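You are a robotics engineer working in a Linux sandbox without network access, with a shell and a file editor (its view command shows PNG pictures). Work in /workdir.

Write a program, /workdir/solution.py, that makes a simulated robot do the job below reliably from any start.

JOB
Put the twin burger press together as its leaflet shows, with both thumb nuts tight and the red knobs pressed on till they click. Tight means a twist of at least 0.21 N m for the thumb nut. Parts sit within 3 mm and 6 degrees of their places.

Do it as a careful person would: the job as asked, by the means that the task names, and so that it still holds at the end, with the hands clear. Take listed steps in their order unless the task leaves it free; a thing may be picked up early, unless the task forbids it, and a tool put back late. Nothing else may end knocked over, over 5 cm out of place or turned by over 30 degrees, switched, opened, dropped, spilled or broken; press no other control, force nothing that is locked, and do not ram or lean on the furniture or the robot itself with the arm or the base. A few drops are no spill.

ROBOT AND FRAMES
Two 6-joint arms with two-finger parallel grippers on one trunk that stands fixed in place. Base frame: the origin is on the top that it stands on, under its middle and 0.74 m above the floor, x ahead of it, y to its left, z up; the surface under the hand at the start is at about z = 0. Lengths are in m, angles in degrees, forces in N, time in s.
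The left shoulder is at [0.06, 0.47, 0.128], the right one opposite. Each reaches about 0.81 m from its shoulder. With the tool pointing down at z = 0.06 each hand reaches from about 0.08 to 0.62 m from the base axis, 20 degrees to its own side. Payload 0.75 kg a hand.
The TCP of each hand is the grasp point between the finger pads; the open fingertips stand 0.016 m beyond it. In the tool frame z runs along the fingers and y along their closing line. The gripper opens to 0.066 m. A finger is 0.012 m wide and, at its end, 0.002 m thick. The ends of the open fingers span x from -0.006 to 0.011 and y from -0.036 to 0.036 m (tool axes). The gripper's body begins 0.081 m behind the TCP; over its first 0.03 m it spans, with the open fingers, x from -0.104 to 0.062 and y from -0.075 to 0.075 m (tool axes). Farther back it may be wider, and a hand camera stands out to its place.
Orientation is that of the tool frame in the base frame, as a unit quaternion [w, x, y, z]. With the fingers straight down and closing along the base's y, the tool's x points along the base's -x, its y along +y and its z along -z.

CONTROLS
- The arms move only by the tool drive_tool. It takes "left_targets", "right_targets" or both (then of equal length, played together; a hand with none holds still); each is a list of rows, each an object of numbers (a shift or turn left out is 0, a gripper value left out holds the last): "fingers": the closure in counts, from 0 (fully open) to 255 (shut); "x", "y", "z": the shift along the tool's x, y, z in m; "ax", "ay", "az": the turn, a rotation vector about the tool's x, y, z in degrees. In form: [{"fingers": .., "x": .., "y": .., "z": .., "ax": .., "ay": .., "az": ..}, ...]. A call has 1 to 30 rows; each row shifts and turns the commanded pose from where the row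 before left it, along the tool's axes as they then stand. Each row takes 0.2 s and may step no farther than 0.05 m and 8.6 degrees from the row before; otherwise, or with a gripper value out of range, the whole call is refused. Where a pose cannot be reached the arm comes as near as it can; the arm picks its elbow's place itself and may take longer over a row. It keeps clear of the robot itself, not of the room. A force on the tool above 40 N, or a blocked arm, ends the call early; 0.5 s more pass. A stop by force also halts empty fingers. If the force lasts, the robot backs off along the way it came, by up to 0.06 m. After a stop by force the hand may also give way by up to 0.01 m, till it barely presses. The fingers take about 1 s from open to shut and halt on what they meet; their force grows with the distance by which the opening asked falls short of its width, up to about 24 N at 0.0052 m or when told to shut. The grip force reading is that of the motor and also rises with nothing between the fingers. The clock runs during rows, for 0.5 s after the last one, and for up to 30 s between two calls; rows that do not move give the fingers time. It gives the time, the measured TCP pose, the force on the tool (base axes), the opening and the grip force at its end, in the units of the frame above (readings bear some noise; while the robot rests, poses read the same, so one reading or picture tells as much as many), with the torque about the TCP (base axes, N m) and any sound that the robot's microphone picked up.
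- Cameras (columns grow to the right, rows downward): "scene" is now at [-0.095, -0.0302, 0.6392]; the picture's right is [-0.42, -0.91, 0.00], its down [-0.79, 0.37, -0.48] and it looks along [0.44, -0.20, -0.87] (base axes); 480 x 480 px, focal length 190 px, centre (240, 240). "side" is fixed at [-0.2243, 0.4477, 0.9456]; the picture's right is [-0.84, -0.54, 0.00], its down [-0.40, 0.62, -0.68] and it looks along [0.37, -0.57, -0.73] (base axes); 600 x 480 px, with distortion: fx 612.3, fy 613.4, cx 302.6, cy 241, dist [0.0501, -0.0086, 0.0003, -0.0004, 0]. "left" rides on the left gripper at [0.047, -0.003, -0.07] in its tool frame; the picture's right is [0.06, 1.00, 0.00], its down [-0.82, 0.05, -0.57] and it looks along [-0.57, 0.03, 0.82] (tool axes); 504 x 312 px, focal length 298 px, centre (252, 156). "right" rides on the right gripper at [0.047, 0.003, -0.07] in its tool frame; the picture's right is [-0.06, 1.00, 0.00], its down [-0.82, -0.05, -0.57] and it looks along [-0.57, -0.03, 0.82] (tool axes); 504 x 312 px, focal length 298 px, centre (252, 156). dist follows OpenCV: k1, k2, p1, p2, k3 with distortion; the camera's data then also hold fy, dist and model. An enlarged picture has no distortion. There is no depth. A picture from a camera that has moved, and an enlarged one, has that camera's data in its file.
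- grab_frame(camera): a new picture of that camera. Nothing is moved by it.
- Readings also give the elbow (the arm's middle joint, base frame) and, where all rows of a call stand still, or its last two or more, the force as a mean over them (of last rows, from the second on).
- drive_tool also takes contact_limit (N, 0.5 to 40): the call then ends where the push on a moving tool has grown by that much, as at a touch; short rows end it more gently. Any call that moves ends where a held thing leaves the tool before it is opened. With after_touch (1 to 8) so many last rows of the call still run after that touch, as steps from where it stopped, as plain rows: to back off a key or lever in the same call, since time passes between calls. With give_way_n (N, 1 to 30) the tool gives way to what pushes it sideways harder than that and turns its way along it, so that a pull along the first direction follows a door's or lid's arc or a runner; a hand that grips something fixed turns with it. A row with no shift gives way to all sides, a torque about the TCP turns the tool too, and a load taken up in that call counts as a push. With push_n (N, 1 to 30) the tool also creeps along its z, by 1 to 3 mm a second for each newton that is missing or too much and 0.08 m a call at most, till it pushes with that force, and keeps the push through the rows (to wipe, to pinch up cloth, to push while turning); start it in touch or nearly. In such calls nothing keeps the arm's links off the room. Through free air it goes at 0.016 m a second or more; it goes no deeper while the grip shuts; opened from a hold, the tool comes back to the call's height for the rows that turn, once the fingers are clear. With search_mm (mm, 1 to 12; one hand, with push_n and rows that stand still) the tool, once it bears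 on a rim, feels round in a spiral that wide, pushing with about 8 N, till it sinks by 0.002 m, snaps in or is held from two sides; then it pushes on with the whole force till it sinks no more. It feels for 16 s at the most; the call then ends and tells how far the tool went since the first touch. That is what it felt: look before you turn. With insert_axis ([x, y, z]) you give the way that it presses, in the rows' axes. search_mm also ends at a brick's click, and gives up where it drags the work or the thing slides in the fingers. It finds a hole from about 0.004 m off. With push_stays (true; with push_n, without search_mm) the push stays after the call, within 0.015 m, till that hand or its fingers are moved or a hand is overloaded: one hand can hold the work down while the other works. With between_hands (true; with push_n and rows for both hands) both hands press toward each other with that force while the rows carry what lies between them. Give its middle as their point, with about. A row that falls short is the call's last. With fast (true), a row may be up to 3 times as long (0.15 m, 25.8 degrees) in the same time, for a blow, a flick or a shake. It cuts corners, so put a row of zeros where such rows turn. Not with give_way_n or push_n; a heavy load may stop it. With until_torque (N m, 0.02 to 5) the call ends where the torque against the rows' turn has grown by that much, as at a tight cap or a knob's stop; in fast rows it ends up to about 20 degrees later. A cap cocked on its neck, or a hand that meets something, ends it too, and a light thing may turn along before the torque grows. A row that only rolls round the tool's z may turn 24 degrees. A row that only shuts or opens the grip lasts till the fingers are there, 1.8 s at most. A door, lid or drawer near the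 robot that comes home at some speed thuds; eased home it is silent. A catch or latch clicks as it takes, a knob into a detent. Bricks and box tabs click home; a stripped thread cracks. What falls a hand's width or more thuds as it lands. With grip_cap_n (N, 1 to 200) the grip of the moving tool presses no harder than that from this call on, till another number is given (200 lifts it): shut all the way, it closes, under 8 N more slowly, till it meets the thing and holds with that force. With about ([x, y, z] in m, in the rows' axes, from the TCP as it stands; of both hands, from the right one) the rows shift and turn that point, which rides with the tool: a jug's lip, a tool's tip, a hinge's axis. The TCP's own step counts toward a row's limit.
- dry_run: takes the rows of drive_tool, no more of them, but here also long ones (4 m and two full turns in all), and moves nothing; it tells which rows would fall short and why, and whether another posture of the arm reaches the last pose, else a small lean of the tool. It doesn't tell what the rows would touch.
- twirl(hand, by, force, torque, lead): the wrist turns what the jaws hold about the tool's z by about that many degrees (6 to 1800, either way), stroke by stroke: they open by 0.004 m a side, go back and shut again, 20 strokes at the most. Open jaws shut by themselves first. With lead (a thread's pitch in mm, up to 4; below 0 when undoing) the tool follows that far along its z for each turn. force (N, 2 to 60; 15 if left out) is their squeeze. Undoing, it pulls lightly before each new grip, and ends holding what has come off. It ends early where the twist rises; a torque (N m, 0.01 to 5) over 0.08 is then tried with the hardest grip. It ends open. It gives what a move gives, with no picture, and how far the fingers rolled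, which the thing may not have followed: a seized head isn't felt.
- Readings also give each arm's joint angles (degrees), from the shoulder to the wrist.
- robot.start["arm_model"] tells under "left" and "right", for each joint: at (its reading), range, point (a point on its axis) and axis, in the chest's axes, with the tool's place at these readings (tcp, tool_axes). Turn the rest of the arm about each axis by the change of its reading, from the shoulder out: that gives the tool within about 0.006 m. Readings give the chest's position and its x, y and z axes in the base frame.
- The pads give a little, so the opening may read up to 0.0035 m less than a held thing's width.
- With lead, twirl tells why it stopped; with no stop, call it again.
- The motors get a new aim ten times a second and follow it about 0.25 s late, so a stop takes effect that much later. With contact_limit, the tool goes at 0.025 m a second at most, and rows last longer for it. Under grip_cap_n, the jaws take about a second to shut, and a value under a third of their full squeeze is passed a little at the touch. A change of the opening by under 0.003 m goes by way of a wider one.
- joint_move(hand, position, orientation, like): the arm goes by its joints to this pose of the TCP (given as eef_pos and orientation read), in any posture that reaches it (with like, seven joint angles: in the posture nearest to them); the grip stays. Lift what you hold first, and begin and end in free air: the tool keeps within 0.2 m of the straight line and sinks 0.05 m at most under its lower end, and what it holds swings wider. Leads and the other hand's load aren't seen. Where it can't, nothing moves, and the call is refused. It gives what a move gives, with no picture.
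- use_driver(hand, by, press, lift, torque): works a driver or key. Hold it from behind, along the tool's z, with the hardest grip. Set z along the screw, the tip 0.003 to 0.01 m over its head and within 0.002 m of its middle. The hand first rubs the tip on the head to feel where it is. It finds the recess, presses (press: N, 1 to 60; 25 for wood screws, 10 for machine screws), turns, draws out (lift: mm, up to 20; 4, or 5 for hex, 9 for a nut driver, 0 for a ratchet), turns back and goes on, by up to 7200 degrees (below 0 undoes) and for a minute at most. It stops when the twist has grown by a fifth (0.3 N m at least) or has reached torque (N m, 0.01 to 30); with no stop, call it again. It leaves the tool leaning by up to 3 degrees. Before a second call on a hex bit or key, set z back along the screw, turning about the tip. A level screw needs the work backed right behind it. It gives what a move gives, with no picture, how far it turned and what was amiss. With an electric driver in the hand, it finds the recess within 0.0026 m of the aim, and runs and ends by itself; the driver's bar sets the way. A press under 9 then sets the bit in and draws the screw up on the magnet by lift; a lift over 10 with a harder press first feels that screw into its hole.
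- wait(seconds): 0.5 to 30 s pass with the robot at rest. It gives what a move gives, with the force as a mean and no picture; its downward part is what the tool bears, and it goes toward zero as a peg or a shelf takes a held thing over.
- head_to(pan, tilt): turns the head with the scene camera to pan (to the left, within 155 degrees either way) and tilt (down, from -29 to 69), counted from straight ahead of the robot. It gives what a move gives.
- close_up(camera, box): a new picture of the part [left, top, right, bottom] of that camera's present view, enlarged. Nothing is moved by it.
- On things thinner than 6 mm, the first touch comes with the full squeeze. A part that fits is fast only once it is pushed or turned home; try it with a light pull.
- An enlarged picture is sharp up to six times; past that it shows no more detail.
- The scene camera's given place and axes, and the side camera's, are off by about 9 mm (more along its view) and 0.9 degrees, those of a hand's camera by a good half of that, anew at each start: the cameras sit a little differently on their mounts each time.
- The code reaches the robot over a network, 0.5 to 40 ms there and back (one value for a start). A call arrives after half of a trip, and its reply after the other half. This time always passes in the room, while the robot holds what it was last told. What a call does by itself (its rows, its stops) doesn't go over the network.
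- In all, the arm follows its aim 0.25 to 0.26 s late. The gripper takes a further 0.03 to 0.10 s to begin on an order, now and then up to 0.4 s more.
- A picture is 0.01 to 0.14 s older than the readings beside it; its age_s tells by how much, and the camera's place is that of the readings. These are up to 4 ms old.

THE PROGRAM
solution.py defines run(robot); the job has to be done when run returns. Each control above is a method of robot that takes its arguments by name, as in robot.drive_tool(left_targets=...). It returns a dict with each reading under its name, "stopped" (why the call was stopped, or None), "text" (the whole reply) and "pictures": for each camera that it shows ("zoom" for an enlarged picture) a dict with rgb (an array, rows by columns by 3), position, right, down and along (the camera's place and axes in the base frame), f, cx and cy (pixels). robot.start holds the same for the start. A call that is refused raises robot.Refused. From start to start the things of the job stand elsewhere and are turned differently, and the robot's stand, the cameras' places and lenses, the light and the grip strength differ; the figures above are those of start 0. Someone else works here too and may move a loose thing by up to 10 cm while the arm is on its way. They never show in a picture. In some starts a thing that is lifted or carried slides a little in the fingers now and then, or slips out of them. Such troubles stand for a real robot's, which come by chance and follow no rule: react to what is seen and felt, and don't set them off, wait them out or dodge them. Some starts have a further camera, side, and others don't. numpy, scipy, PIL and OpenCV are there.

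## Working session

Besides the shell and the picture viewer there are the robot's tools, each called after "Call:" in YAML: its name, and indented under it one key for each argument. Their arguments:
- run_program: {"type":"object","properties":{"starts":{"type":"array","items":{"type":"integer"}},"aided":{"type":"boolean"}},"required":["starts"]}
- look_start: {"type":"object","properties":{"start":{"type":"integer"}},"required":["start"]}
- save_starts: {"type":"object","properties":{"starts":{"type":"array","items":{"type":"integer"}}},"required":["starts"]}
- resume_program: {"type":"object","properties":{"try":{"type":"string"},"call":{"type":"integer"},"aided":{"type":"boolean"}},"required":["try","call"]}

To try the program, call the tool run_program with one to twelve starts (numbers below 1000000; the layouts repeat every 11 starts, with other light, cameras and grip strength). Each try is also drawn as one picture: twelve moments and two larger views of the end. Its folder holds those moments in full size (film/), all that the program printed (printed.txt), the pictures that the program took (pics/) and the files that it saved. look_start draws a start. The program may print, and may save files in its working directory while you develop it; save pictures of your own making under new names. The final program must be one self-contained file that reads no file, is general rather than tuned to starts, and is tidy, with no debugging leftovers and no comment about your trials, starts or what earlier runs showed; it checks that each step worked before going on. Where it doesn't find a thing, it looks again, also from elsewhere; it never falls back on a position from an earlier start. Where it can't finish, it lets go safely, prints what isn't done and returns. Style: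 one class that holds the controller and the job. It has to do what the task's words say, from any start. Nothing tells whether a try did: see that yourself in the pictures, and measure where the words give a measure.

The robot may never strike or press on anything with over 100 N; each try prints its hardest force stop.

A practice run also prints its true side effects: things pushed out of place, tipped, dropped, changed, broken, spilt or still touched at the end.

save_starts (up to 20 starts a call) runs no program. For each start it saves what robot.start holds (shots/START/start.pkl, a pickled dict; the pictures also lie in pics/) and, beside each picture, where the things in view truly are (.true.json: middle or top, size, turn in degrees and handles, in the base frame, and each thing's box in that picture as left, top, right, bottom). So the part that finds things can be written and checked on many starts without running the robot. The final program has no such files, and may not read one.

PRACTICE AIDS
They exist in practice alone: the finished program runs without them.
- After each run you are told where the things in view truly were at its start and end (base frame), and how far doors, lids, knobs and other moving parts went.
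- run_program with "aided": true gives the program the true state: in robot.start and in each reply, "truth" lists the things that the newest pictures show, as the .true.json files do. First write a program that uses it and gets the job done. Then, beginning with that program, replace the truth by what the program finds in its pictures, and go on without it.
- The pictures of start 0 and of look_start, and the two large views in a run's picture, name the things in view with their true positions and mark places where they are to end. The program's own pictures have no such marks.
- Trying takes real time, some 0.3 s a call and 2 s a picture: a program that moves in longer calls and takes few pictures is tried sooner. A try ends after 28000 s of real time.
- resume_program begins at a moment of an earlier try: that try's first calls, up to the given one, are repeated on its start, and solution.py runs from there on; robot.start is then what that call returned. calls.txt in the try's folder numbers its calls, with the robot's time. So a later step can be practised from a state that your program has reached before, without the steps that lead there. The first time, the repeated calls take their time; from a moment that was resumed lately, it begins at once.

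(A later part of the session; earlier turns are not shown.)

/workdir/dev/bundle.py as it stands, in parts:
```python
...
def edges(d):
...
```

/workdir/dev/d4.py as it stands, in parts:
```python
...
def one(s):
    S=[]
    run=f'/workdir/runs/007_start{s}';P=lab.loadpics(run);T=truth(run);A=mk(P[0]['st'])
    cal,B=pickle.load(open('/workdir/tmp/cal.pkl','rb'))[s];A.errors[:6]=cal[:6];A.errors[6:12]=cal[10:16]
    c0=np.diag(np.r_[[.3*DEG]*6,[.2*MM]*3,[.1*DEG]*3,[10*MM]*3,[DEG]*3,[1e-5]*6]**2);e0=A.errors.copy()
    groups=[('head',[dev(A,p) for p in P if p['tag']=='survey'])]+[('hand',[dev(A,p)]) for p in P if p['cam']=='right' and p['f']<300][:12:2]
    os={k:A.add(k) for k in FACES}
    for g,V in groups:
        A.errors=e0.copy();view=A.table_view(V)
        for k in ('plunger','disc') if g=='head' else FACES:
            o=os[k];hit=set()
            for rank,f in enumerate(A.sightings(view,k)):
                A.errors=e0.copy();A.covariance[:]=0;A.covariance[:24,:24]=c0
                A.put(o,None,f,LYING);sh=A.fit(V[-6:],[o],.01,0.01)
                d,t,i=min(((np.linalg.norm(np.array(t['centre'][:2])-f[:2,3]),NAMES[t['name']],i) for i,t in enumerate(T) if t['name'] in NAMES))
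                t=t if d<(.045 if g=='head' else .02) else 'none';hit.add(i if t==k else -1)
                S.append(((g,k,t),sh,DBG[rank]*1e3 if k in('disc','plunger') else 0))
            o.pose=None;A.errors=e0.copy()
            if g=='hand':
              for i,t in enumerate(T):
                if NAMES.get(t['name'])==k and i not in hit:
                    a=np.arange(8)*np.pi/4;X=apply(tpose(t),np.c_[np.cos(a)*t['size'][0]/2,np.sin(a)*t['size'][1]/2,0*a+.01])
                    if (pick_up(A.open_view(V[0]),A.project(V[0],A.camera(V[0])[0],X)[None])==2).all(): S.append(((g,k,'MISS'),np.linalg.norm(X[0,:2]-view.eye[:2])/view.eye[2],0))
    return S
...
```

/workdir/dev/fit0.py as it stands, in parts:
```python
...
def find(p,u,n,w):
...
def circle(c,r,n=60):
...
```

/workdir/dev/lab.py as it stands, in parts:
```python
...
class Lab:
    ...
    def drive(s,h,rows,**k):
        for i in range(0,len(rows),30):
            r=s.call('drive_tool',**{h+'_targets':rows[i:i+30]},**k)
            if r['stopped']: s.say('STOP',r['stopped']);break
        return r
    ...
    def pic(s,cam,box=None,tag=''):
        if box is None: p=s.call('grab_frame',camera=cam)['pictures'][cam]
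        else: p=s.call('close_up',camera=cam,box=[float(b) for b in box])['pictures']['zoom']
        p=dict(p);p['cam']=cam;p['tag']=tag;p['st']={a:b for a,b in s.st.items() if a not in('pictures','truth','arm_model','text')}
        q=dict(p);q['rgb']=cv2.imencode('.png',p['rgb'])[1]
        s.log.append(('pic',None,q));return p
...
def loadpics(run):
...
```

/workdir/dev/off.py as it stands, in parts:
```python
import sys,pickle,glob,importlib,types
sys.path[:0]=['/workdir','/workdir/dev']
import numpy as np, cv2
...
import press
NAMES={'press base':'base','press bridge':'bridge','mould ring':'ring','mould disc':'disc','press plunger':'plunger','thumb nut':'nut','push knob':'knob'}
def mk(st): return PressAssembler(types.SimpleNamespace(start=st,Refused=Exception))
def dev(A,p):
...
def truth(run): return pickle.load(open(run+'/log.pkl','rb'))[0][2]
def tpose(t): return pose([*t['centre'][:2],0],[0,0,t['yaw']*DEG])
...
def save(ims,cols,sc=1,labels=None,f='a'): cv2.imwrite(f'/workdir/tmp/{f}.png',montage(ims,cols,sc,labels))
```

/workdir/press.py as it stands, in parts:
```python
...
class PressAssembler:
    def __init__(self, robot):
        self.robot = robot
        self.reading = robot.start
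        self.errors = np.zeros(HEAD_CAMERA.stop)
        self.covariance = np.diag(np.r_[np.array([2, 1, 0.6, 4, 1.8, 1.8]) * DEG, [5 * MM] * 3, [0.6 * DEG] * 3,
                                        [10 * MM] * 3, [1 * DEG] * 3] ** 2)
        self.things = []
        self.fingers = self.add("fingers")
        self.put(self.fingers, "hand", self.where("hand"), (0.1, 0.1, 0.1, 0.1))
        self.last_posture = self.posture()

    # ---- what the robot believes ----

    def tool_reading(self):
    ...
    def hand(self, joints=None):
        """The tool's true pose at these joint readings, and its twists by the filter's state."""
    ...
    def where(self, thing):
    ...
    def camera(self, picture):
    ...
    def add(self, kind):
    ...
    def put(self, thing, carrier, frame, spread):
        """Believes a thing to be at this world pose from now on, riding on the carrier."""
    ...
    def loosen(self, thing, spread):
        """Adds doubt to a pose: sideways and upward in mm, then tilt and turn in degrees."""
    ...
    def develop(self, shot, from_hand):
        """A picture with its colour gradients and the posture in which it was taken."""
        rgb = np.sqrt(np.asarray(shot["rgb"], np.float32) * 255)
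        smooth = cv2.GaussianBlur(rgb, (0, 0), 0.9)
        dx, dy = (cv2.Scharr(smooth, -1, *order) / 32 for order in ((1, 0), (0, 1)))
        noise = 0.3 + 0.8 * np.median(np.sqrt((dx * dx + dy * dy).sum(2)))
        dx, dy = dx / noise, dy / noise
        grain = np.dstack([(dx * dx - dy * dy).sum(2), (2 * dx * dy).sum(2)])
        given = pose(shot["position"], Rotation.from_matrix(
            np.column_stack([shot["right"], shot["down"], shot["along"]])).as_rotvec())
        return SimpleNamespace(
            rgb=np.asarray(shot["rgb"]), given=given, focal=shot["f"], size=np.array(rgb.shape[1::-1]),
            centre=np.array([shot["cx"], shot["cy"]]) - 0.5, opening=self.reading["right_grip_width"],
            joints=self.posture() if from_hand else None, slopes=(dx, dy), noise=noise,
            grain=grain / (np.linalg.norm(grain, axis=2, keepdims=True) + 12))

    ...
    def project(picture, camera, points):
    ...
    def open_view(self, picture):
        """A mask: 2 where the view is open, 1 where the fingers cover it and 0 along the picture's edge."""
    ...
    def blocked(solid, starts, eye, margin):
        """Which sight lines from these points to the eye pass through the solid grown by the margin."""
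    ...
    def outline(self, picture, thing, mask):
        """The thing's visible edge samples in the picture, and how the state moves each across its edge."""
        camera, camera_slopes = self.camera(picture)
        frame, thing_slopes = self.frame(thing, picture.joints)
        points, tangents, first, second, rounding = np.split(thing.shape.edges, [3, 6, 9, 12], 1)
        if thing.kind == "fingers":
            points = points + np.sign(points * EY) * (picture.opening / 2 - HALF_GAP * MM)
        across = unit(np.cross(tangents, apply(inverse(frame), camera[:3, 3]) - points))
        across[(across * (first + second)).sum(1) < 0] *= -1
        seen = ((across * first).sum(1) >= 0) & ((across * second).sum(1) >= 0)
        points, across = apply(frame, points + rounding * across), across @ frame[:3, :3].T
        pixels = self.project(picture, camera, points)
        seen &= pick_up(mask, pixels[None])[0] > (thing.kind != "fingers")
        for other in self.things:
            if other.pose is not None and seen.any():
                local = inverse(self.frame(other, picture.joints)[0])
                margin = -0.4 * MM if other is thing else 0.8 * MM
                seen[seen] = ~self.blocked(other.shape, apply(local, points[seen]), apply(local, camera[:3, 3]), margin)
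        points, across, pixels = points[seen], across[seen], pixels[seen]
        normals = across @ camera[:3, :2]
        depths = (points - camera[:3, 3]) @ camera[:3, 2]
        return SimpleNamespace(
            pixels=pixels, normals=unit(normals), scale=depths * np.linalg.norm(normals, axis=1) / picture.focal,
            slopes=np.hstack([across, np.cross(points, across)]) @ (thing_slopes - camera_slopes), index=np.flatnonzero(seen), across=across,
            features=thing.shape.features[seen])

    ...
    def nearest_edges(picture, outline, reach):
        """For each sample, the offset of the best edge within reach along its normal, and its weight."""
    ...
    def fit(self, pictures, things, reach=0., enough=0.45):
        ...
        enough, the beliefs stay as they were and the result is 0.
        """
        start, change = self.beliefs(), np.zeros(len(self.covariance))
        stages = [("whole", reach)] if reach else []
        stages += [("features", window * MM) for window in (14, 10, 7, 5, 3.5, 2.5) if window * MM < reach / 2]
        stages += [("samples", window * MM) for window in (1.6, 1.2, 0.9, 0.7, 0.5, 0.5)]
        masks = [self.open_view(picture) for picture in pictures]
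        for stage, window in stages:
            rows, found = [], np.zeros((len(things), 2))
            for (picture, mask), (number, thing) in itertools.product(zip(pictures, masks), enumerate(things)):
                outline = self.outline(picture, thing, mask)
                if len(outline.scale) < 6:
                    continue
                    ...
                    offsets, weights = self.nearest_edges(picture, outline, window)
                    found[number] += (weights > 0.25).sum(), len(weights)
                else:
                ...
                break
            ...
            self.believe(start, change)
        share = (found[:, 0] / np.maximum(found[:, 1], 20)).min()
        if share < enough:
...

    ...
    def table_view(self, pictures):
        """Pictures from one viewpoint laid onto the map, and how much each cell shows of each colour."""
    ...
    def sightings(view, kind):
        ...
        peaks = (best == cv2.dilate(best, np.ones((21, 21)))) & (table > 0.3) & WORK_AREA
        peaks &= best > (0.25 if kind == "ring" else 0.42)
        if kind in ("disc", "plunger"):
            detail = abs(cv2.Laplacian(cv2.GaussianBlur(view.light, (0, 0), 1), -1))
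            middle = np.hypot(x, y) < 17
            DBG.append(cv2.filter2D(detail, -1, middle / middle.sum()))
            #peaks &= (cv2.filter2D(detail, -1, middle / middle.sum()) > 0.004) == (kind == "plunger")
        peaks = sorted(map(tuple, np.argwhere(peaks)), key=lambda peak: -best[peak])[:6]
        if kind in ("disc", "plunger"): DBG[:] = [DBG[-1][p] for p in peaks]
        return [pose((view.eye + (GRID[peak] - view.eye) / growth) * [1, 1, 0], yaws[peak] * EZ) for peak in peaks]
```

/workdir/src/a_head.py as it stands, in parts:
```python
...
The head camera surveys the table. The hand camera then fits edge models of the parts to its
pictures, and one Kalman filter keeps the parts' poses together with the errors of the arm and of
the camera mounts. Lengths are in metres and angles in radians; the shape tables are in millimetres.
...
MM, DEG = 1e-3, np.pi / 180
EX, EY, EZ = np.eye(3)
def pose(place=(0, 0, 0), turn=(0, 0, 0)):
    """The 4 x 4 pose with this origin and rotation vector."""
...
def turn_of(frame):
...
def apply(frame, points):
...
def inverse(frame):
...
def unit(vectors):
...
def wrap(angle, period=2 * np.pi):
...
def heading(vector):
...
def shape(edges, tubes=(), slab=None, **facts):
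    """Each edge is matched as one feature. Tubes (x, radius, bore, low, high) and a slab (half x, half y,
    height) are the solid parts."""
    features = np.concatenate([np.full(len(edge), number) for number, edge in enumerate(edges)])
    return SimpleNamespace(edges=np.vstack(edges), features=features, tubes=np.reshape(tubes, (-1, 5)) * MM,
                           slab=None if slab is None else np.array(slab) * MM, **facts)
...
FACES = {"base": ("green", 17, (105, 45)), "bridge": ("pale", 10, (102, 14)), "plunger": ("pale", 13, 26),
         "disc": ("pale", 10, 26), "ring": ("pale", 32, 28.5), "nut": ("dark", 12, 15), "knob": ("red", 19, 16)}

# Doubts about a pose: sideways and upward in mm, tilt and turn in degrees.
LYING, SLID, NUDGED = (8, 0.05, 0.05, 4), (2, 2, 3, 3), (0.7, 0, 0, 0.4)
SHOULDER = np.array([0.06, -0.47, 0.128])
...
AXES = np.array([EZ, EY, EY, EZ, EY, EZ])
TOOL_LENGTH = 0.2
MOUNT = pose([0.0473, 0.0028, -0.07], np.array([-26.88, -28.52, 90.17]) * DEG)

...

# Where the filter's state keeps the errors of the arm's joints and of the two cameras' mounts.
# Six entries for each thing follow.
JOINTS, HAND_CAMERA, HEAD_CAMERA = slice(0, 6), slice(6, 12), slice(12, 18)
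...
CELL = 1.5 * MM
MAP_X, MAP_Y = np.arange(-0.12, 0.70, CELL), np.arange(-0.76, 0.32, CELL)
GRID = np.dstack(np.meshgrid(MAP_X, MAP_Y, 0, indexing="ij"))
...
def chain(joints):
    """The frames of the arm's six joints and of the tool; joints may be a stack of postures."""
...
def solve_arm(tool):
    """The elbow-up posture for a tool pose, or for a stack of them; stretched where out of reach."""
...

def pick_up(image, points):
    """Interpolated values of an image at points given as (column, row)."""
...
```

```bash
cd /workdir && python3 - <<'E'
a=open('src/a_head.py').read()
a=a.replace("DBG=[]\n","VOXEL = 4 * CELL\n")
a=a.replace('''# Where the filter's state''','''# The joints' limits, and how far each must be led to overcome its friction.
LIMITS = np.array([[-170, -100, 24, -170, 12, -170], [170, 66, 172, 170, 122, 170]]) * DEG
FRICTION = np.array([0.13, 0.75, 0.33, 0.18, 0.13, 0.18]) * DEG

# Balls (x, y, z, radius) that enclose a finger, with y counted from its pad, and the rest of the hand.
FINGER_BALLS = np.array([[0.5, 1.5, 14, 2], [6.5, 1.5, 14, 2], [-2, 4.5, 3, 4], [7, 4.5, 3, 4], [-4, 8, -12, 7],
                         [7, 8, -12, 7], [-8, 13, -30, 11], [9, 13, -30, 11], [-12, 18, -55, 15], [12, 18, -55, 15]])
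HAND_BALLS = np.array([[x, y, -97, 17] for x in (-25, 10) for y in (-60, -30, 0, 30, 60)]
                      + [[47, 0, -77, 16], [-80, 0, -106, 27], [-55, 0, -115, 25], [0, 0, -135, 36], [0, 0, -195, 36]])

# The robot's own shoulder and neck: x, y, radius and height.
COLUMNS = np.array([[0.06, -0.47, 0.07, 0.17], [-0.06, -0.47, 0.055, 0.09], [0, 0, 0.048, 0.04], [-0.01, 0, 0.035, 0.7]])

# Where the filter's state''')
a=a.replace('''def pick_up(image''','''def blend(start, end, count):
    """Poses on the straight way from one to another, the first left out."""
    turn = turn_of(inverse(start) @ end)
    return np.array([pose((end - start)[:3, 3] * share) @ start @ pose(turn=turn * share)
                     for share in np.arange(1, count + 1) / count])


def pointing(place, yaw, lean=0., local=(0, 0, 0)):
    """The tool pose, fingers down, that has its point local at this place; a lean tips them along the yaw."""
    return pose(place, yaw * EZ) @ pose(turn=(np.pi - lean) * EY) @ pose(-np.asarray(local))


def pick_up(image''')
a=a.replace("pick_up","sample")
open('src/a_head.py','w').write(a)
b=open('src/b_est.py').read().replace("pick_up","sample")
b=b.replace('''        self.last_posture = self.posture()

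''','''        self.seen_from = self.posture()
        self.aim, self.sense, self.lag = self.tool_reading(), np.zeros(6), np.zeros(6)
        self.closure = 0
        self.wall, self.survey_view, self.clutter, self.room = -0.6, None, None, None
        self.base = self.add("base")
        self.parts = [self.add(kind) for kind in FACES for _ in range({"base": 0, "bridge": 1}.get(kind, 2))]
        self.places = {}

    def call(self, control, **arguments):
        reply = getattr(self.robot, control)(**arguments)
        if "right_eef_pos" in reply:
            self.reading = reply
        return reply

''')
b=b.replace("rows, found = [], np.zeros((len(things), 2))","rows, found = [], np.zeros((len(things), 2, 8))")
b=b.replace("found[number] += (weights > 0.25).sum(), len(weights)","found[number] += [np.bincount(outline.features, hits, 8) for hits in (weights > 0.25, None)]")
b=b.replace("share = (found[:, 0] / np.maximum(found[:, 1], 20)).min()","""counts = np.minimum(found[:, 1], 25)
        share = ((counts * found[:, 0] / np.maximum(found[:, 1], 1)).sum(1) / np.maximum(counts.sum(1), 20)).min()""")
b=b.replace('''            if other.pose is not None and seen.any():''','''            if other.pose is not None and other.kind != "fingers" and seen.any():''')
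b=b.replace(''' index=np.flatnonzero(seen), across=across,
            features''','''
            features''')
b=b.replace(" noise=noise,","")
open('src/b_est.py','w').write(b)
c=open('src/c_find.py').read()
c=c.replace("pick_up","sample")
i=c.index("        peaks &= best >");j=c.index("        return [pose((view.eye")
c=c[:i]+'''        peaks &= best > (0.25 if kind == "ring" else 0.42)
        peaks &= cv2.blur(np.float32(view.covered), (int(1.2 * half),) * 2) > 0.9
        if kind in ("disc", "plunger"):
            detail = cv2.blur(abs(cv2.Laplacian(cv2.GaussianBlur(view.light, (0, 0), 1), -1)), (20, 20))
            peaks &= (detail > 0.006) == (kind == "plunger")
        peaks = sorted(map(tuple, np.argwhere(peaks)), key=lambda peak: -best[peak])[:6]
'''+c[j:]
c+='''    def find(self, things, pictures):
        """Seeks the things anywhere on the table in these pictures; those not found keep no pose."""
        view, sightings = self.table_view(pictures), {}
        for thing in things:
            thing.pose = None
        for thing in things:
            if thing.kind not in sightings:
                sightings[thing.kind] = self.sightings(view, thing.kind)
            while thing.pose is None and sightings[thing.kind]:
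                frame = sightings[thing.kind].pop(0)
                if self.distance_to_things(frame[:3, 3] + 5 * MM * EZ) > 2 * MM:
                    self.put(thing, None, frame, LYING)
                    if not self.fit(pictures, [thing], 8 * MM, CERTAIN.get(thing.kind, 0.62)):
                        thing.pose = None
        return all(thing.pose is not None for thing in things)

    def zoom(self, camera, picture, pixels, margin):
        """An enlarged picture round these pixels, with a margin given in pixels."""
        middle, half = (pixels.max(0) + pixels.min(0)) / 2, np.ptp(pixels, axis=0) / 2 + margin
        half = picture.size / 2 * np.clip((2 * half / picture.size).max(), 0.25, 1)
        middle = np.clip(middle, half, picture.size - half)
        reply = self.call("close_up", camera=camera, box=np.r_[middle - half, middle + half].tolist())
        return self.develop(reply["pictures"]["zoom"], camera == "right")

    def head_pictures(self, rows=2, columns=3):
        """The work area seen from the head: an overview and enlarged tiles."""
        overview = self.develop(self.call("grab_frame", camera="scene")["pictures"]["scene"], False)
        xs, ys = np.linspace(-0.05, 0.6, rows + 1), np.linspace(-0.66, 0.22, columns + 1)
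        tiles = [list(itertools.product(xs[i:i + 2], ys[j:j + 2], [0])) for i, j in np.ndindex(rows, columns)]
        return [overview] + [self.zoom("scene", overview, self.project(overview, self.camera(overview)[0], tile), 3)
                             for tile in tiles]

    def hand_pictures(self, *things):
        """A picture from the hand, and enlarged ones of those of the things that are small in it."""
        moved = abs(self.posture() - self.seen_from)
        self.covariance[JOINTS, JOINTS] += np.diag((0.004 * moved + 0.002 * moved[:3].max() + 0.03 * DEG) ** 2)
        self.seen_from = self.posture()
        pictures = [self.develop(self.call("grab_frame", camera="right")["pictures"]["right"], True)]
        for thing in things:
            pixels = self.outline(pictures[0], thing, self.open_view(pictures[0])).pixels
            if len(pixels) and (np.ptp(pixels, axis=0) < 0.6 * pictures[0].size).all():
                pictures.append(self.zoom("right", pictures[0], pixels, 20))
        return pictures

    def map_room(self):
        """From the survey: the wall beside the table, and the distance to whatever else stands on it."""
        view = self.survey_view
        x, y = GRID[..., 0], GRID[..., 1]
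        self.wall = MAP_Y[np.argmax(view.wood[abs(MAP_X - 0.38) < 0.15].mean(0) > 0.35)] - 0.015
        if self.clutter is None:
            self.clutter = view.covered & (view.wood < 0.3) & (x > 0.08) & (y > self.wall + 0.035)
            self.clutter &= np.hypot(x - SHOULDER[0], y - SHOULDER[1]) > 0.17
        for thing in [self.base] + self.parts:
            if thing.pose is not None:
                local = inverse(self.where(thing))
                self.clutter[self.clutter] = ~self.blocked(
                    thing.shape, apply(local, GRID[self.clutter]), apply(local, view.eye), 10 * MM)
        clutter = ndimage.binary_opening(self.clutter, iterations=3)
        clutter = ndimage.binary_fill_holes(np.pad(clutter, ((0, 1), (0, 0)), constant_values=True))[:-1]
        patches, _ = ndimage.label(clutter)
        leaflets = clutter & (np.bincount(patches.ravel())[patches] * CELL ** 2 > 0.008) & (x > 0.42)
        ceiling = np.where(leaflets, 0.012 + 2.1 * CELL * np.cumsum(leaflets, 0), 1)[::4, ::4]
        floor, filled, layers = GRID[::4, ::4], clutter[::4, ::4], []
        for height in np.arange(0, 0.36, VOXEL):
            shadow = view.eye + (floor - view.eye) * view.eye[2] / (view.eye[2] - height)
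            cells = (shadow - GRID[0, 0])[..., :2].transpose(2, 0, 1) / CELL
            filled = filled & ndimage.map_coordinates(clutter, cells, order=0, mode="nearest")
            layers.append(filled & (height < np.minimum(ceiling, 0.275)))
        self.room = (ndimage.distance_transform_edt(~np.dstack(layers)) - 0.5) * VOXEL

'''
open('src/c_find.py','w').write(c)
a=open('src/a_head.py').read()
a=a.replace('''# Doubts about''','''# The share of its edges that a newly found thing must show, where it differs from the usual.
CERTAIN = {"plunger": 0.45, "bridge": 0.75, "knob": 0.72}

# Doubts about''')
open('src/a_head.py','w').write(a)
E
cat > src/d_move.py <<'E'
    # ---- keeping clear ----

    def distance_to_things(self, points, ignore=()):
        nearest = np.ones(np.shape(points)[:-1])
        for thing in [self.base] + self.parts:
            if thing.pose is None or thing.carrier == "hand" or any(thing is other for other in ignore):
                continue
            x, y, z = np.moveaxis(apply(inverse(self.where(thing)), points), -1, 0)
            gaps = [(np.hypot(x - middle, y) - radius, abs(z - (low + high) / 2) - (high - low) / 2)
                    for middle, radius, _, low, high in thing.shape.tubes]
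            if thing.shape.slab is not None:
                half_x, half_y, height = thing.shape.slab
                gaps.append((np.maximum(abs(x) - half_x, abs(y) - half_y), abs(z - height / 2) - height / 2))
            for side, up in gaps:
                nearest = np.minimum(nearest, np.hypot(np.maximum(side, 0), np.maximum(up, 0))
                                     + np.minimum(np.maximum(side, up), 0))
        return nearest

    def distance_to_room(self, points):
        nearest = points[..., 1] - self.wall
        if self.room is not None:
            cells = np.moveaxis((points - GRID[0, 0]) / VOXEL, -1, 0)
            nearest = np.minimum(nearest, ndimage.map_coordinates(self.room, cells, order=1, mode="nearest"))
        for x, y, radius, height in COLUMNS:
            side = np.hypot(points[..., 0] - x, points[..., 1] - y) - radius
            nearest = np.minimum(nearest, np.maximum(side, points[..., 2] - height))
        return nearest

    def clearance(self, postures, opening, ignore=(), load=None):
        """The room that the arm has in each of a stack of postures, as a share of what is comfortable."""
        frames = chain(postures)
        balls = [(FINGER_BALLS * MM + [0, opening / 2, 0, 0]) * [1, side, 1, 1] for side in (1, -1)] + [HAND_BALLS * MM]
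        comfort = [0.008 if z > -5 else 0.014 for z in FINGER_BALLS[:, 2]] * 2 + [0.022] * len(HAND_BALLS)
        if load is not None:
            edge = load.shape.edges[::7, :3]
            edge = apply(load.pose, np.vstack([edge, edge * [1, 1, 0]]))
            balls, comfort = balls + [np.pad(edge, ((0, 0), (0, 1)))], comfort + [0.02] * len(edge)
        balls = np.vstack(balls)
        points = balls[:, :3] @ np.swapaxes(frames[6][..., :3, :3], -1, -2) + frames[6][..., None, :3, 3]
        gaps = np.minimum(self.distance_to_things(points, ignore), self.distance_to_room(points)) - balls[:, 3]
        floor = np.where(balls[:, 3] > 0.005, points[..., 2] - balls[:, 3], 1)
        back = (frames[1] @ pose(0.3 * EZ))[..., 1, 3] - 0.045 - self.wall
        bounds = np.minimum(postures - LIMITS[0], LIMITS[1] - postures).min(-1) / (3 * DEG)
        return np.minimum.reduce([(np.minimum(gaps, floor) / comfort).min(-1), back / 0.015, bounds])

    def choose(self, tools, costs, opening, retreat, ignore=(), load=None):
        """The cheapest of these tool poses that the arm has room for, also when backed off by the retreats."""
        tools = np.array(tools)
        ways = np.repeat(tools[:, None], 4, 1)
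        ways[..., :3, 3] += np.linspace(0, 1, 4)[:, None] * np.reshape(retreat, (-1, 1, 3))
        room = self.clearance(solve_arm(ways), opening, ignore, load).min(1)
        costs = costs + 12 * (1 - room.clip(None, 1)) ** 2
        for index in np.argsort(costs)[:8]:
            if room[index] > -0.15 and self.reachable(ways[index, [3, 0]]):
                return tools[index]
        return None

    def reachable(self, tools):
        """Whether the robot's own guard lets the arm into these poses."""
        here, postures = self.posture(), solve_arm(tools) - self.errors[JOINTS]
        way = chain(np.vstack([np.linspace(here, postures[0], 5)[1:], postures[1:]]))[-1]
        reply = self.call("dry_run", right_targets=self.rows(self.aim, way))
        return True

    # ---- moving ----

    @staticmethod
    def rows(start, tools):
        steps = inverse(np.concatenate([[start], tools[:-1]])) @ tools
        return [dict(zip(("x", "y", "z", "ax", "ay", "az"), np.r_[step[:3, 3], turn_of(step) / DEG].tolist()))
                for step in steps]

    def drive(self, rows, **options):
        reply = self.call("drive_tool", right_targets=rows, **options)
        if reply["stopped"] or {"push_n", "give_way_n"} & set(options):
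            self.restart_aim()
        return reply

    def restart_aim(self):
        self.aim, self.sense, self.lag = self.tool_reading(), np.zeros(6), np.zeros(6)

    def follow(self, postures, **options):
        """Leads the joints through these true postures, each ahead by its friction. False if stopped."""
        postures, aims = np.array(postures) - self.errors[JOINTS], [self.aim]
        for step, posture in zip(np.diff(postures, axis=0, prepend=[self.posture()]), postures):
            self.sense = np.where(abs(step) > 0.02 * DEG, np.sign(step), self.sense)
            aim = chain(posture + self.lag + FRICTION * self.sense)[-1]
            change = inverse(aims[-1]) @ aim
            count = max(np.linalg.norm(change[:3, 3]) / 0.048, np.linalg.norm(turn_of(change)) / (8.4 * DEG))
            aims.extend(blend(aims[-1], aim, int(count) + 1))
        rows, self.aim = self.rows(self.aim, np.array(aims[1:])) + [{"z": 0.}] * 2, aims[-1]
        if any(self.drive(rows[first:first + 30], **options)["stopped"] for first in range(0, len(rows), 30)):
            return False
        self.lag = solve_arm(self.aim) - self.posture() - FRICTION * self.sense
        return True

    def slide(self, tool, step=0.008, **options):
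        """Moves the tool straight to a pose, easing in and out."""
        here = self.where("hand")
        change = inverse(here) @ tool
        count = int(max(np.linalg.norm(change[:3, 3]) / step, np.linalg.norm(turn_of(change)) / (4 * DEG))) + 2
        return self.follow(solve_arm(blend(here, tool, 2 * count)[[0, *range(2, 2 * count, 2), -1]]), **options)

    def travel(self, tool):
        """Moves to a pose by the shortest way that clears everything, with whatever the hand holds."""
        ends = np.array([self.where("hand"), tool])
        outward = unit((ends[:, :3, 3] - SHOULDER) * [1, 1, 0])
        ways = []
        for rise, *shifts in itertools.product((0, 0.03, 0.06, 0.1, 0.15), (0, 0.08, -0.08), (0, 0.08, -0.08)):
            vias = ends.copy()
            vias[:, :3, 3] += outward * np.array(shifts)[:, None]
            vias[:, 2, 3] = np.maximum(ends[:, 2, 3], ends[:, 2, 3].mean() + rise if rise else 0)
            ways.append(solve_arm(np.array([ends[0], *vias, ends[1]])))
        ways = np.array(ways)
        legs = np.linspace(ways[:, :-1], ways[:, 1:], 12, axis=2)
        room = self.clearance(legs, self.reading["right_grip_width"], load=self.held()).clip(None, 1.5)
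        lengths = np.linalg.norm(np.diff(chain(legs)[-1][..., :3, 3], axis=2), axis=-1).sum(2)
        lengths += 0.05 * abs(np.diff(ways[..., 5]))
        crowding = np.maximum(1.5 - room, 0) ** 2 + 30 * np.maximum(0.4 - room, 0)
        way = ways[(lengths * (1 + 6 * crowding.mean(2))).sum(1).argmin()]
        tools = chain(way)[-1]
        spans = np.maximum(np.linalg.norm(np.diff(tools[:, :3, 3], axis=0), axis=1) / 0.028,
                           abs(np.diff(way, axis=0)).max(1) / (7 * DEG)) + 1e-6
        marks = np.r_[0, np.cumsum(spans)]
        shares = np.linspace(0, 1, int(marks[-1] * 1.3) + 4)[1:]
        shares = marks[-1] * (shares - 0.1 * np.sin(2 * np.pi * shares))
        if not self.follow(np.column_stack([np.interp(shares, marks, joint) for joint in way.T])):
            raise RuntimeError("the arm met something on its way")

    def trim(self, tool, local, tolerance=0.35 * MM):
        """Brings the tool's point local over where this pose has it, with the joints that have least friction."""
        light = [0, 4, 5]
        for _ in range(5):
            here, slopes = self.hand()
            point = apply(here, local)
            miss = np.r_[(apply(tool, local) - point)[:2], 0.06 * turn_of(tool @ inverse(here))[2]]
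            if np.linalg.norm(miss) < tolerance:
                break
            moves = np.vstack([(slopes[:3, light] + np.cross(slopes[3:, light].T, point).T)[:2], 0.06 * slopes[5, light]])
            change = np.zeros(6)
            change[light] = np.linalg.lstsq(moves, miss, rcond=1e-2)[0]
            change[abs(change) < 0.035 * DEG] = 0
            self.follow([self.posture() + self.errors[JOINTS] + change])

    def grip(self, opening):
        self.closure = int(np.clip(255 * (1 - opening / OPEN), 0, 255))
        self.drive([{"fingers": self.closure}, {"z": 0.}])
        return self.reading["right_grip_width"]

    def held(self):
        return next((part for part in self.parts if part.carrier == "hand" and part.pose is not None), None)

E
cat > src/e_job.py <<'E'
    # ---- getting ready ----

    def park(self):
        self.travel(pointing([0.34, -0.44, 0.27], 0))

    def survey(self):
        """Gets both arms out of the head's view and finds the parts."""
        w, x, y, z = self.reading["left_orientation"]
        left = pose(self.reading["left_eef_pos"], Rotation.from_quat([x, y, z, w]).as_rotvec())
        if left[1, 3] < 0.4:
            raised = pose([0, 0, max(0.25 - left[2, 3], 0)]) @ left
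            aside = pose([0.32 - left[0, 3], 0.47 - left[1, 3], 0]) @ raised
            self.call("drive_tool", left_targets=self.rows(left, np.vstack([blend(left, raised, 6), blend(raised, aside, 22)])))
        self.park()
        self.call("head_to", pan=-30, tilt=54)
        pictures = self.head_pictures()
        self.find([self.base] + self.parts, pictures)
        self.survey_pictures, self.survey_view = pictures, self.table_view(pictures)
        self.map_room()
        if self.base.pose is None:
            raise RuntimeError("the base is nowhere to be seen")

    def viewpoint(self, spot, distance, yaw, lean=0.):
        """A clear pose, near this yaw and lean, from which the hand camera sees the spot between the fingers."""
        options = list(itertools.product(np.arange(-180, 180, 20) * DEG, np.arange(-30, 31, 10) * DEG, (0, 0.05)))
        tools = [pointing(spot, yaw + turn, tip, [0.025 - 0.3 * (distance + more), 0, distance + more])
                 for turn, tip, more in options]
        costs = np.array([abs(turn) + 3 * abs(tip - lean) + 10 * more for turn, tip, more in options])
        return self.choose(tools, costs, OPEN, [0, 0, -0.01], load=self.held())

    def calibrate(self):
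        """Learns the errors of the arm and the hand camera from the fingers and from views of the base."""
        pictures = []
        for opening in 0.024, OPEN:
            self.grip(opening)
            pictures.append(self.zoom("right", self.hand_pictures()[0], np.array([[120, 40], [385, 195]]), 0))
        if not self.fit(pictures, [self.fingers], 0.02):
            raise RuntimeError("the hand camera does not show the fingers")
        spot = self.where(self.base)[:3, 3] + 0.03 * EZ
        pictures = []
        for turn, lean in (-140, 0), (-70, 15), (0, -15), (0, 20), (70, -10), (140, 0):
            tool = self.viewpoint(spot, 0.19, heading(spot - SHOULDER) + turn * DEG, lean * DEG)
            if tool is not None:
                self.travel(tool)
                pictures += self.hand_pictures()
                pictures.append(self.zoom("right", pictures[-1], np.array([[115, 0], [390, 170]]), 0))
        doubt = self.covariance.copy()
        if not self.fit(pictures[::2], [self.base], 0.05, 0.3):
            raise RuntimeError("the hand camera does not show the base")
        self.covariance += 0.05 * doubt
        self.fit(pictures, [self.base], 0.011)
        self.survey_view = self.table_view(self.survey_pictures)
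        self.clutter = None
        self.map_room()

    # ---- handling a part ----

    def grasp_for(self, part):
        """The best pose in which to take a part that stands upright."""
        frame, handling = self.where(part), HANDLING[part.kind]
        radial = heading(frame[:3, 3] - SHOULDER)
        yaws = heading(frame[:3, 0]) + np.array([0, np.pi]) if part.kind == "bridge" else radial + np.arange(-170, 171, 10) * DEG
        options = list(itertools.product(yaws, np.arange(-36, 37, 6) * DEG))
        tools = [pointing(apply(frame, (handling.grip * MM + 0.004 * abs(np.sin(lean))) * EZ), yaw, lean, [handling.ahead * MM, 0, TIP])
                 for yaw, lean in options]
        costs = np.array([0.15 * abs(wrap(yaw - radial)) + 3 * abs(lean) + 2 * (abs(lean) > handling.lean * DEG + 1e-3)
                          for yaw, lean in options])
        retreats = [-tool[:3, 2] * self.standoff(part) for tool in tools]
        return self.choose(tools, costs, self.gape(part), retreats, [part])

    @staticmethod
    def gape(part):
        return min(OPEN, (HANDLING[part.kind].width + 18) * MM)

    @staticmethod
    def standoff(part):
        return (HANDLING[part.kind].height - HANDLING[part.kind].grip + 55) * MM

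    def take(self, part):
        """Looks at a part from close by, grips it and lifts it."""
        tool = self.grasp_for(part)
        if tool is None:
            raise RuntimeError(f"there is no way to take the {part.kind}")
        self.grip(OPEN)
        spot = self.where(part)[:3, 3]
        for back, reach in (self.standoff(part), 0.02), (self.standoff(part) - 0.043, 0.005):
            (self.travel if reach > 0.01 else self.slide)(tool @ pose(-back * EZ))
            before = self.where(part)
            self.loosen(part, LYING)
            if not self.fit(self.hand_pictures(part), [part], reach):
                raise RuntimeError(f"the {part.kind} is not where it was")
            shift = self.where(part) @ inverse(before)
            tool = (shift if part.kind == "bridge" else pose(apply(shift, before[:3, 3]) - before[:3, 3])) @ tool
        self.grip(self.gape(part))
        self.trim(tool @ pose(-back * EZ), TIP * EZ, 0.6 * MM)
        self.slide(tool @ pose(-0.003 * EZ), 0.005)
        self.slide(tool, 0.002)
        frame = self.where(part)
        width = self.grip(0)
        if abs(width / MM - HANDLING[part.kind].width + 1.5) > 3.5:
            raise RuntimeError(f"the fingers missed the {part.kind}")
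        self.put(part, "hand", frame, (2, 1, 2, 2))
        part.pose[1, 3] = 0
        self.slide(self.where("hand") @ pose(-0.035 * EZ))
        self.watch(part)

    def watch(self, part, *others):
        """Measures how the hand holds a part, and where the other things are."""
        self.loosen(part, SLID)
        pictures = self.hand_pictures(part, *others)
        if not self.fit(pictures, [part], 0.006):
            raise RuntimeError(f"the {part.kind} has slipped")
        for other in others:
            self.fit(pictures, [other], 0.004)

    def tool_for(self, part, frame):
        """The tool pose that puts the held part at this pose, turned about its axis as little as may be."""
        now = self.where(part)
        spin = heading((inverse(frame) @ now)[:3, 0])
        if part.kind == "bridge":
            spin = np.pi * np.round(spin / np.pi)
        return frame @ pose(turn=spin * EZ) @ inverse(part.pose)

    def release_for(self, part, frame, rise):
        """The best tool pose in which to set the held part at this pose."""
        spins = np.array([0, np.pi]) if part.kind == "bridge" else np.arange(0, 360, 10) * DEG
        tools = np.array([frame @ pose(turn=spin * EZ) @ inverse(part.pose) for spin in spins])
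        inward = unit((self.where(self.base)[:3, 3] - frame[:3, 3]) * [1, 1, 0]) * (part.kind != "bridge")
        costs = 0.2 * abs(solve_arm(tools)[:, 5]) + 0.6 * tools[:, :3, 0] @ inward
        return self.choose(tools, costs, self.gape(part) - 0.006, rise * EZ)

    def let_go(self, part, carrier):
        frame = self.where(part)
        self.grip(self.gape(part) - 0.006)
        self.put(part, carrier, frame, (1, 1, 1, 1))
        self.slide(pose((self.standoff(part) - 0.02) * EZ) @ self.where("hand"))

    def set_aside(self, part):
        """Sets the held part down on a free spot where the hand can take it from straight above."""
        here = self.where(part)[:3, 3]
        spots = np.array([SHOULDER * [1, 1, 0] + radius * np.array([np.cos(a), np.sin(a), 0])
                          for radius in np.arange(0.28, 0.5, 0.02) for a in np.arange(-5, 95, 4) * DEG])
        free = np.minimum(self.distance_to_things(spots + 0.008 * EZ), self.distance_to_room(spots + 0.008 * EZ))
        spot = spots[(np.linalg.norm(spots - here, axis=1) - 8 * free.clip(None, 0.085)).argmin()]
        tool = self.release_for(part, pose(spot), 0.03)
        if tool is None:
            raise RuntimeError(f"there is no room to set the {part.kind} down")
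        self.travel(pose(0.025 * EZ) @ tool)
        self.watch(part)
        self.slide(self.tool_for(part, pose(spot + 0.004 * EZ)), 0.005)
        self.slide(self.tool_for(part, pose(spot - 0.0015 * EZ)), 0.002)
        self.let_go(part, None)
        self.put(part, None, pose(self.where(part)[:3, 3] * [1, 1, 0], heading(self.where(part)[:3, 0]) * EZ), LYING)

    def place_of(self, kind, side):
        """Where a part belongs, and the thing that it goes onto."""
        handling = HANDLING[kind]
        frame = self.where(self.base) @ pose(np.array([handling.pitch * side, 0, handling.rest]) * MM)
        return frame

    def miss(self, part, frame):
        local = inverse(frame) @ self.where(part)
        return np.hypot(*local[:2, 3]), local[2, 3], np.arccos(min(abs(local[2, 2]), 1))

    def insert(self, part, side):
        """Carries the held part over its place and lowers it in."""
        handling = HANDLING[part.kind]

        def goal(height):
            frame = self.place_of(part.kind, side) @ pose((height - handling.rest) * MM * EZ)
            if part.kind == "knob":
                frame[:2, 3] = apply(self.where(self.places["plunger", side]), 0.09 * EZ)[:2]
            return frame

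        tool = self.release_for(part, goal(handling.depth), (handling.entry + 35 - handling.depth) * MM)
        if tool is None:
            raise RuntimeError(f"there is no room to put the {part.kind} in")
        self.travel(pose((handling.entry + 35 - handling.depth) * MM * EZ) @ tool)
        others = [self.base] + [other for (kind, _), other in self.places.items() if kind == "plunger" and part.kind in ("bridge", "knob")]
        self.loosen(self.base, NUDGED)
        self.watch(part, *others)
        for attempt in range(4):
            self.slide(self.tool_for(part, goal(handling.entry + 12)))
            self.watch(part, *others)
            self.slide(self.tool_for(part, goal(handling.entry + 3)), 0.003)
            self.trim(self.tool_for(part, goal(handling.entry + 3)), part.pose[:3, 3])
            for height in handling.steps:
                self.slide(self.tool_for(part, goal(height)), 0.002)
                if self.miss(part, goal(height))[1] > 3.2 * MM:
                    break
            self.loosen(self.base, NUDGED)
            self.watch(part, self.base)
            sideways, high, tilt = self.miss(part, goal(handling.depth))
            if sideways < 2 * MM and high < 1.5 * MM and tilt < 4 * DEG:
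                return
        raise RuntimeError(f"the {part.kind} does not go in")

    def fit_part(self, kind, side):
        part = min((part for part in self.parts if part.kind == kind and part.carrier is None and part.pose is not None),
                   key=lambda part: np.linalg.norm(self.where(part)[:3, 3] - self.place_of(kind, side)[:3, 3]))
        self.take(part)
        if np.arccos(min(-part.pose[2, 2], 1)) > (HANDLING[kind].lean + 3) * DEG:
            self.set_aside(part)
            self.take(part)
        self.insert(part, side)
        if kind == "nut":
            self.tighten(part)
        if kind == "knob":
            self.press_on(part)
        self.let_go(part, self.base)
        self.put(part, self.base, self.place_of(kind, side), (1, 1.5, 1.5, 1))
        self.fit(self.hand_pictures(part), [part], 0.004)
        self.places[kind, side] = part

    def tighten(self, nut):
        for _ in range(5):
            reply = self.call("twirl", hand="right", by=1800, force=15, torque=0.3, lead=1.25)
            self.restart_aim()
            self.fit(self.hand_pictures(), [self.base], 0.004)
            if "twist" in reply["text"]:
                break

    def press_on(self, knob):
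        self.drive([{"z": 0.}] * 12, push_n=25)

    def assemble(self):
        self.survey()
        self.calibrate()
        for kind, handling in HANDLING.items():
            for side in (1, -1) if handling.pitch else (1,):
                self.fit_part(kind, side)
        self.travel(pointing([0.34, -0.44, 0.27], 0))


def run(robot):
    PressAssembler(robot).assemble()
E
python3 - <<'E'
a=open('/workdir/src/a_head.py').read()
a=a.replace('''# The share of its edges''','''# The parts in the leaflet's order. On the part: the width that the fingers hold, its height, the
# height of the fingertips and how far ahead of the tool's axis it is held. The most that the hand may
# lean with it. Above the table: where its underside first meets the press, the steps down from
# there, the depth to which the hand brings it and where it rests. Its distance from the press's middle.
HANDLING = {kind: SimpleNamespace(**dict(zip(
    ("width", "height", "grip", "ahead", "lean", "entry", "steps", "depth", "rest", "pitch"), row)))
    for kind, row in {
        "ring": (60, 32, 15, 3, 18, 23, (15.5,), 17, 17, 36),
        "disc": (52, 10, 4.2, 3, 0, 49, (44.5,), 45.5, 17, 36),
        "plunger": (12, 95, 66, 3, 18, 49, (42, 25.5), 27, 27, 36),
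        "bridge": (28, 10, 2.5, 3, 18, 121.5, (115, 104.5, 96, 78.5), 80, 80, 0),
        "nut": (29.5, 15, 6, 0.5, 0, 102.5, (98.5,), 101, 90, 88),
        "knob": (32, 26, 13, 3, 6, 121.5, (113,), 116, 109, 36)}.items()}

# The share of its edges''')
a=a.replace("TOOL_LENGTH = 0.2\n","TOOL_LENGTH, TIP, OPEN = 0.2, 0.016, 0.066\n")
open('/workdir/src/a_head.py','w').write(a)
E
cat > dev/wrap.py <<'E'
"""Development wrapper: logs calls, fits and moves of press.PressAssembler."""
import sys,pickle,traceback,time,os,json
sys.path[:0]=['/workdir','/workdir/dev']
import numpy as np, cv2
from press import *
np.set_printoptions(suppress=True,linewidth=200,precision=1)
def overlay(A,p,things):
    im=p.rgb[...,::-1].copy();m=A.open_view(p)
    for t in things:
        if t.pose is None: continue
        o=A.outline(p,t,m)
        if len(o.scale)<4: continue
        off,w=A.nearest_edges(p,o,.5*MM)
        for (a,b),k in zip(o.pixels,w): cv2.circle(im,(int(a*16),int(b*16)),10,(255,0,255) if k>.25 else (255,255,0),-1,cv2.LINE_AA,4)
    return im
class Dev(PressAssembler):
    def __init__(s,robot):
        s.f=open('log.txt','w',buffering=1);s.n=0;s.depth=0;s.k=0;s.t0=time.time();os.makedirs('ov',exist_ok=True);s.raw=[];super().__init__(robot)
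    def say(s,*a): print(f'{s.n:4d} {s.reading["clock"]:6.1f}',' '*s.depth,*a,file=s.f)
    def call(s,control,**k):
        r=super().call(control,**k);s.n+=1
        s.raw.append((s.n,control,k,{a:b for a,b in r.items() if a not in('pictures','truth')}))
        t=r['text']
        if control=='dry_run':
            if r.get('right hand would fall short') not in (None,'no','nowhere',False,[]): s.say('DRY',t[-200:].replace('\n',' | '))
        elif control not in('grab_frame','close_up'):
            extra=[l for l in t.split('\n') if not l.startswith(('left_','right_','chest','head pan','clock'))]
            if r['stopped'] or control=='twirl' or any(w in t for w in('click','thud','sound','crack')) or 'push_n' in k: s.say('CALL',control,{a:b for a,b in k.items() if 'targets' not in a},r['stopped'],' | '.join(extra)[:330])
        return r
    def fit(s,pictures,things,reach=0.,enough=.45):
        b=[s.frame(t,pictures[0].joints)[0] for t in things]
        sh=super().fit(pictures,things,reach,enough);s.k+=1
        t=things[0];a=s.frame(t,pictures[0].joints)[0];loc=t.pose
        s.say(f'fit#{s.k} {t.kind} {sh:.2f} at',a[:3,3]/MM,'d',(a-b[0])[:3,3]/MM,'tilt',a[:2,2]/DEG,*(['in hand',loc[:3,3]/MM] if t.carrier=='hand' else []))
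        if pictures[0].joints is not None:
            sel=pictures[:2] if len(pictures)<5 else pictures[1:4:2]
            cv2.imwrite(f'ov/{s.k:03d}.jpg',np.hstack([overlay(s,p,things) for p in sel]),[1,88])
        return sh
    def follow(s,postures,**o):
        ok=super().follow(postures,**o);e=s.where('hand');g=chain(postures[-1])[-1]
        s.say('move',len(postures),'to',g[:3,3]/MM,'err',(e-g)[:3,3]/MM,'dq',np.array2string((s.posture()+s.errors[:6]-postures[-1])/DEG,precision=2),'F',np.array(s.reading['right_contact_force']))
        return ok
    def choose(s,tools,costs,opening,retreat,ignore=(),load=None):
        t=super().choose(tools,costs,opening,retreat,ignore,load)
        s.say('choose',None if t is None else f'q {solve_arm(t)/DEG} lean {np.arccos(min(1,-t[2,2]))/DEG:.0f} room {s.clearance(solve_arm(t),opening,ignore,load):.2f}');return t
    def grip(s,o):
        w=super().grip(o);s.say(f'grip {o/MM:.0f} -> {w/MM:.1f}');return w
    def miss(s,part,frame):
        m=super().miss(part,frame);s.say('miss',np.array(m)/[MM,MM,DEG]);return m
def traced(name):
    def f(s,*a,**k):
        s.say('>>',name,*[getattr(x,'kind',x) for x in a if not isinstance(x,(np.ndarray,list))]);s.depth+=1
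        try: return getattr(super(Dev,s),name)(*a,**k)
        except RuntimeError as e: s.say('!!',name,e);raise
        finally: s.depth-=1
    setattr(Dev,name,f)
for n in('survey','calibrate','take','insert','set_aside','let_go','fit_part','tighten','press_on','recover','search','check_table','verify','stand_up','relocate'):
    if hasattr(PressAssembler,n): traced(n)
def run(robot,cls=Dev):
    A=cls(robot)
    try: A.assemble()
    except Exception as e:
        A.say(traceback.format_exc());print('FAILED',repr(e)[:150])
    finally:
        A.say('errors',A.errors[:6]/DEG,A.errors[6:9]/MM,'wall',A.wall,'real',time.time()-A.t0)
        pickle.dump(A.raw,open('raw.pkl','wb'))
E
cat > build.sh <<'E'
cd /workdir && cat src/[a-z]_*.py > press.py && python3 -c "import press"
E
cat > dev/t1.py <<'E'
from off import *
import time
class Off(PressAssembler):
    def reachable(s,t): return True
ims=[]
for s in map(int,sys.argv[1:]):
    run=f'/workdir/runs/007_start{s}';P=lab.loadpics(run);T=truth(run);A=Off(types.SimpleNamespace(start=P[0]['st']));t0=time.time()
    V=[dev(A,p) for p in P if p['tag']=='survey']
    ok=A.find([A.base]+A.parts,V);t1=time.time()
    # stand-in for the hand calibration: tie the head to the true base pose
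    B=tpose([t for t in T if t['name']=='press base'][0]);A.put(A.base,None,B,(.3,.01,.01,.3));A.covariance[12:18,12:18]+=np.diag([10*MM]*3+[DEG]*3)**2
    A.fit(V,[A.base],.04);A.find(A.parts,V)
    A.survey_view=A.table_view(V);A.map_room();t2=time.time();o=''
    for p in A.parts:
        if p.pose is None: o+=f' {p.kind}:LOST';continue
        t=A.grasp_for(p)
        if t is None: o+=f' {p.kind}{(p.pose[:2,3]/MM).round()}:NONE';continue
        q=solve_arm(t);o+=f' {p.kind[:2]}({q[5]/DEG:.0f},{np.arccos(min(1,-t[2,2]))/DEG:.0f},{A.clearance(q,A.gape(p),[p]):.1f})'
    print(s,ok,f'wall {A.wall:.3f} {t1-t0:.0f}s {time.time()-t2:.0f}s',o)
    h=(A.room<0).sum(2)*VOXEL;c,_=None,None
    ims.append(cv2.applyColorMap((h*900).clip(0,255).astype(np.uint8),cv2.COLORMAP_JET)[::-1,::-1].copy())
save(ims,4,2.2,sys.argv[1:])
E
sh build.sh; cd dev; python3 t1.py 1 2 3 4 5 6 7 8 9 10 11
```

```text
1 True wall -0.600 3s 1s  br(-57,0,1.7) pl(43,12,1.2) pl(0,0,1.9) di(10,0,1.1) di(-0,18,1.6) ri(0,12,2.4) ri(0,0,2.1) nu(-0,24,1.7) nu(-0,0,1.3) kn(30,0,1.2) kn(0,0,2.4)
2 True wall -0.651 3s 1s  br(10,6,1.6) pl(-43,18,0.8) pl(27,12,1.0) di(-0,0,1.6) di(-150,0,1.8) ri(0,0,2.5) ri(0,0,2.6) nu(-0,0,1.9) nu(-0,0,1.2) kn(10,0,1.2) kn(0,0,2.4)
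3 True wall -0.600 3s 1s  br(-84,0,1.7) pl(-0,0,3.1) pl(0,0,3.0) di(-0,0,1.8) di(40,0,1.1) ri(0,18,2.4) ri(0,0,1.7) nu(-79,6,0.8) nu(-15,18,0.6) kn(0,0,2.1) kn(0,0,1.8)
4 False wall -0.598 3s 1s  br(127,18,0.7) pl(6,18,1.4) pl(0,0,5.0) di(-0,6,1.8) di(-0,12,1.7) ri(0,0,2.5) ri(0,0,2.1) nu(-0,0,1.6) nu(-0,24,1.6) kn(29,0,1.1) kn(80,0,1.3)
5 True wall -0.649 4s 1s  br(-76,0,1.7) pl(27,12,1.1) pl(0,0,3.7) di(-0,0,1.8) di(-0,0,1.8) ri(0,0,2.6) ri(80,0,1.2) nu(10,0,1.0) nu(-0,0,1.9) kn(29,0,0.9) kn(-134,6,0.9)
6 True wall -0.649 3s 1s  br(-38,0,1.0) pl(-27,12,0.9) pl(0,0,3.0) di(-0,6,1.8) di(-0,0,1.8) ri(0,6,2.5) ri(10,0,1.2) nu(0,0,1.5) nu(-0,0,1.2) kn(0,0,2.0) kn(0,0,2.4)
7 True wall -0.649 3s 1s  br(-32,0,1.7) pl(-0,0,3.2) pl(0,0,1.6) di(-0,0,1.8) di(-0,12,1.2) ri(0,0,2.6) ri(0,0,1.7) nu(-0,0,1.4) nu(-20,0,1.2) kn(0,0,1.4) kn(-89,0,1.0)
8 True wall -0.649 3s 1s  br(-4,6,1.6) pl(0,0,5.3) pl(0,0,1.1) di(-0,0,1.3) di(-0,0,1.6) ri(0,0,2.6) ri(0,0,1.1) nu(-30,0,0.9) nu(20,0,1.3) kn(-0,0,1.9) kn(0,0,1.2)
9 True wall -0.600 3s 1s  br(-59,0,1.7) pl(0,0,1.8) pl(-40,0,1.0) di(0,6,1.8) di(0,0,1.3) ri(0,0,2.6) ri(26,24,1.1) nu(-0,0,1.4) nu(-70,0,1.1) kn(-0,12,2.3) kn(40,0,1.0)
10 True wall -0.598 3s 1s  br(-7,0,1.3) pl(-44,18,0.8) pl(0,0,3.6) di(-0,6,1.8) di(0,6,1.8) ri(0,0,1.8) ri(0,0,2.2) nu(8,6,1.1) nu(-32,6,0.9) kn(-69,0,0.9) kn(0,0,1.7)
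11 True wall -0.600 3s 1s  br(48,18,1.3) pl(-0,0,2.2) pl(0,0,2.5) di(-0,0,1.1) di(-0,0,1.6) ri(0,6,2.6) ri(0,12,2.5) nu(-0,0,1.7) nu(0,24,1.7) kn(0,0,1.4) kn(-40,0,1.3)
```

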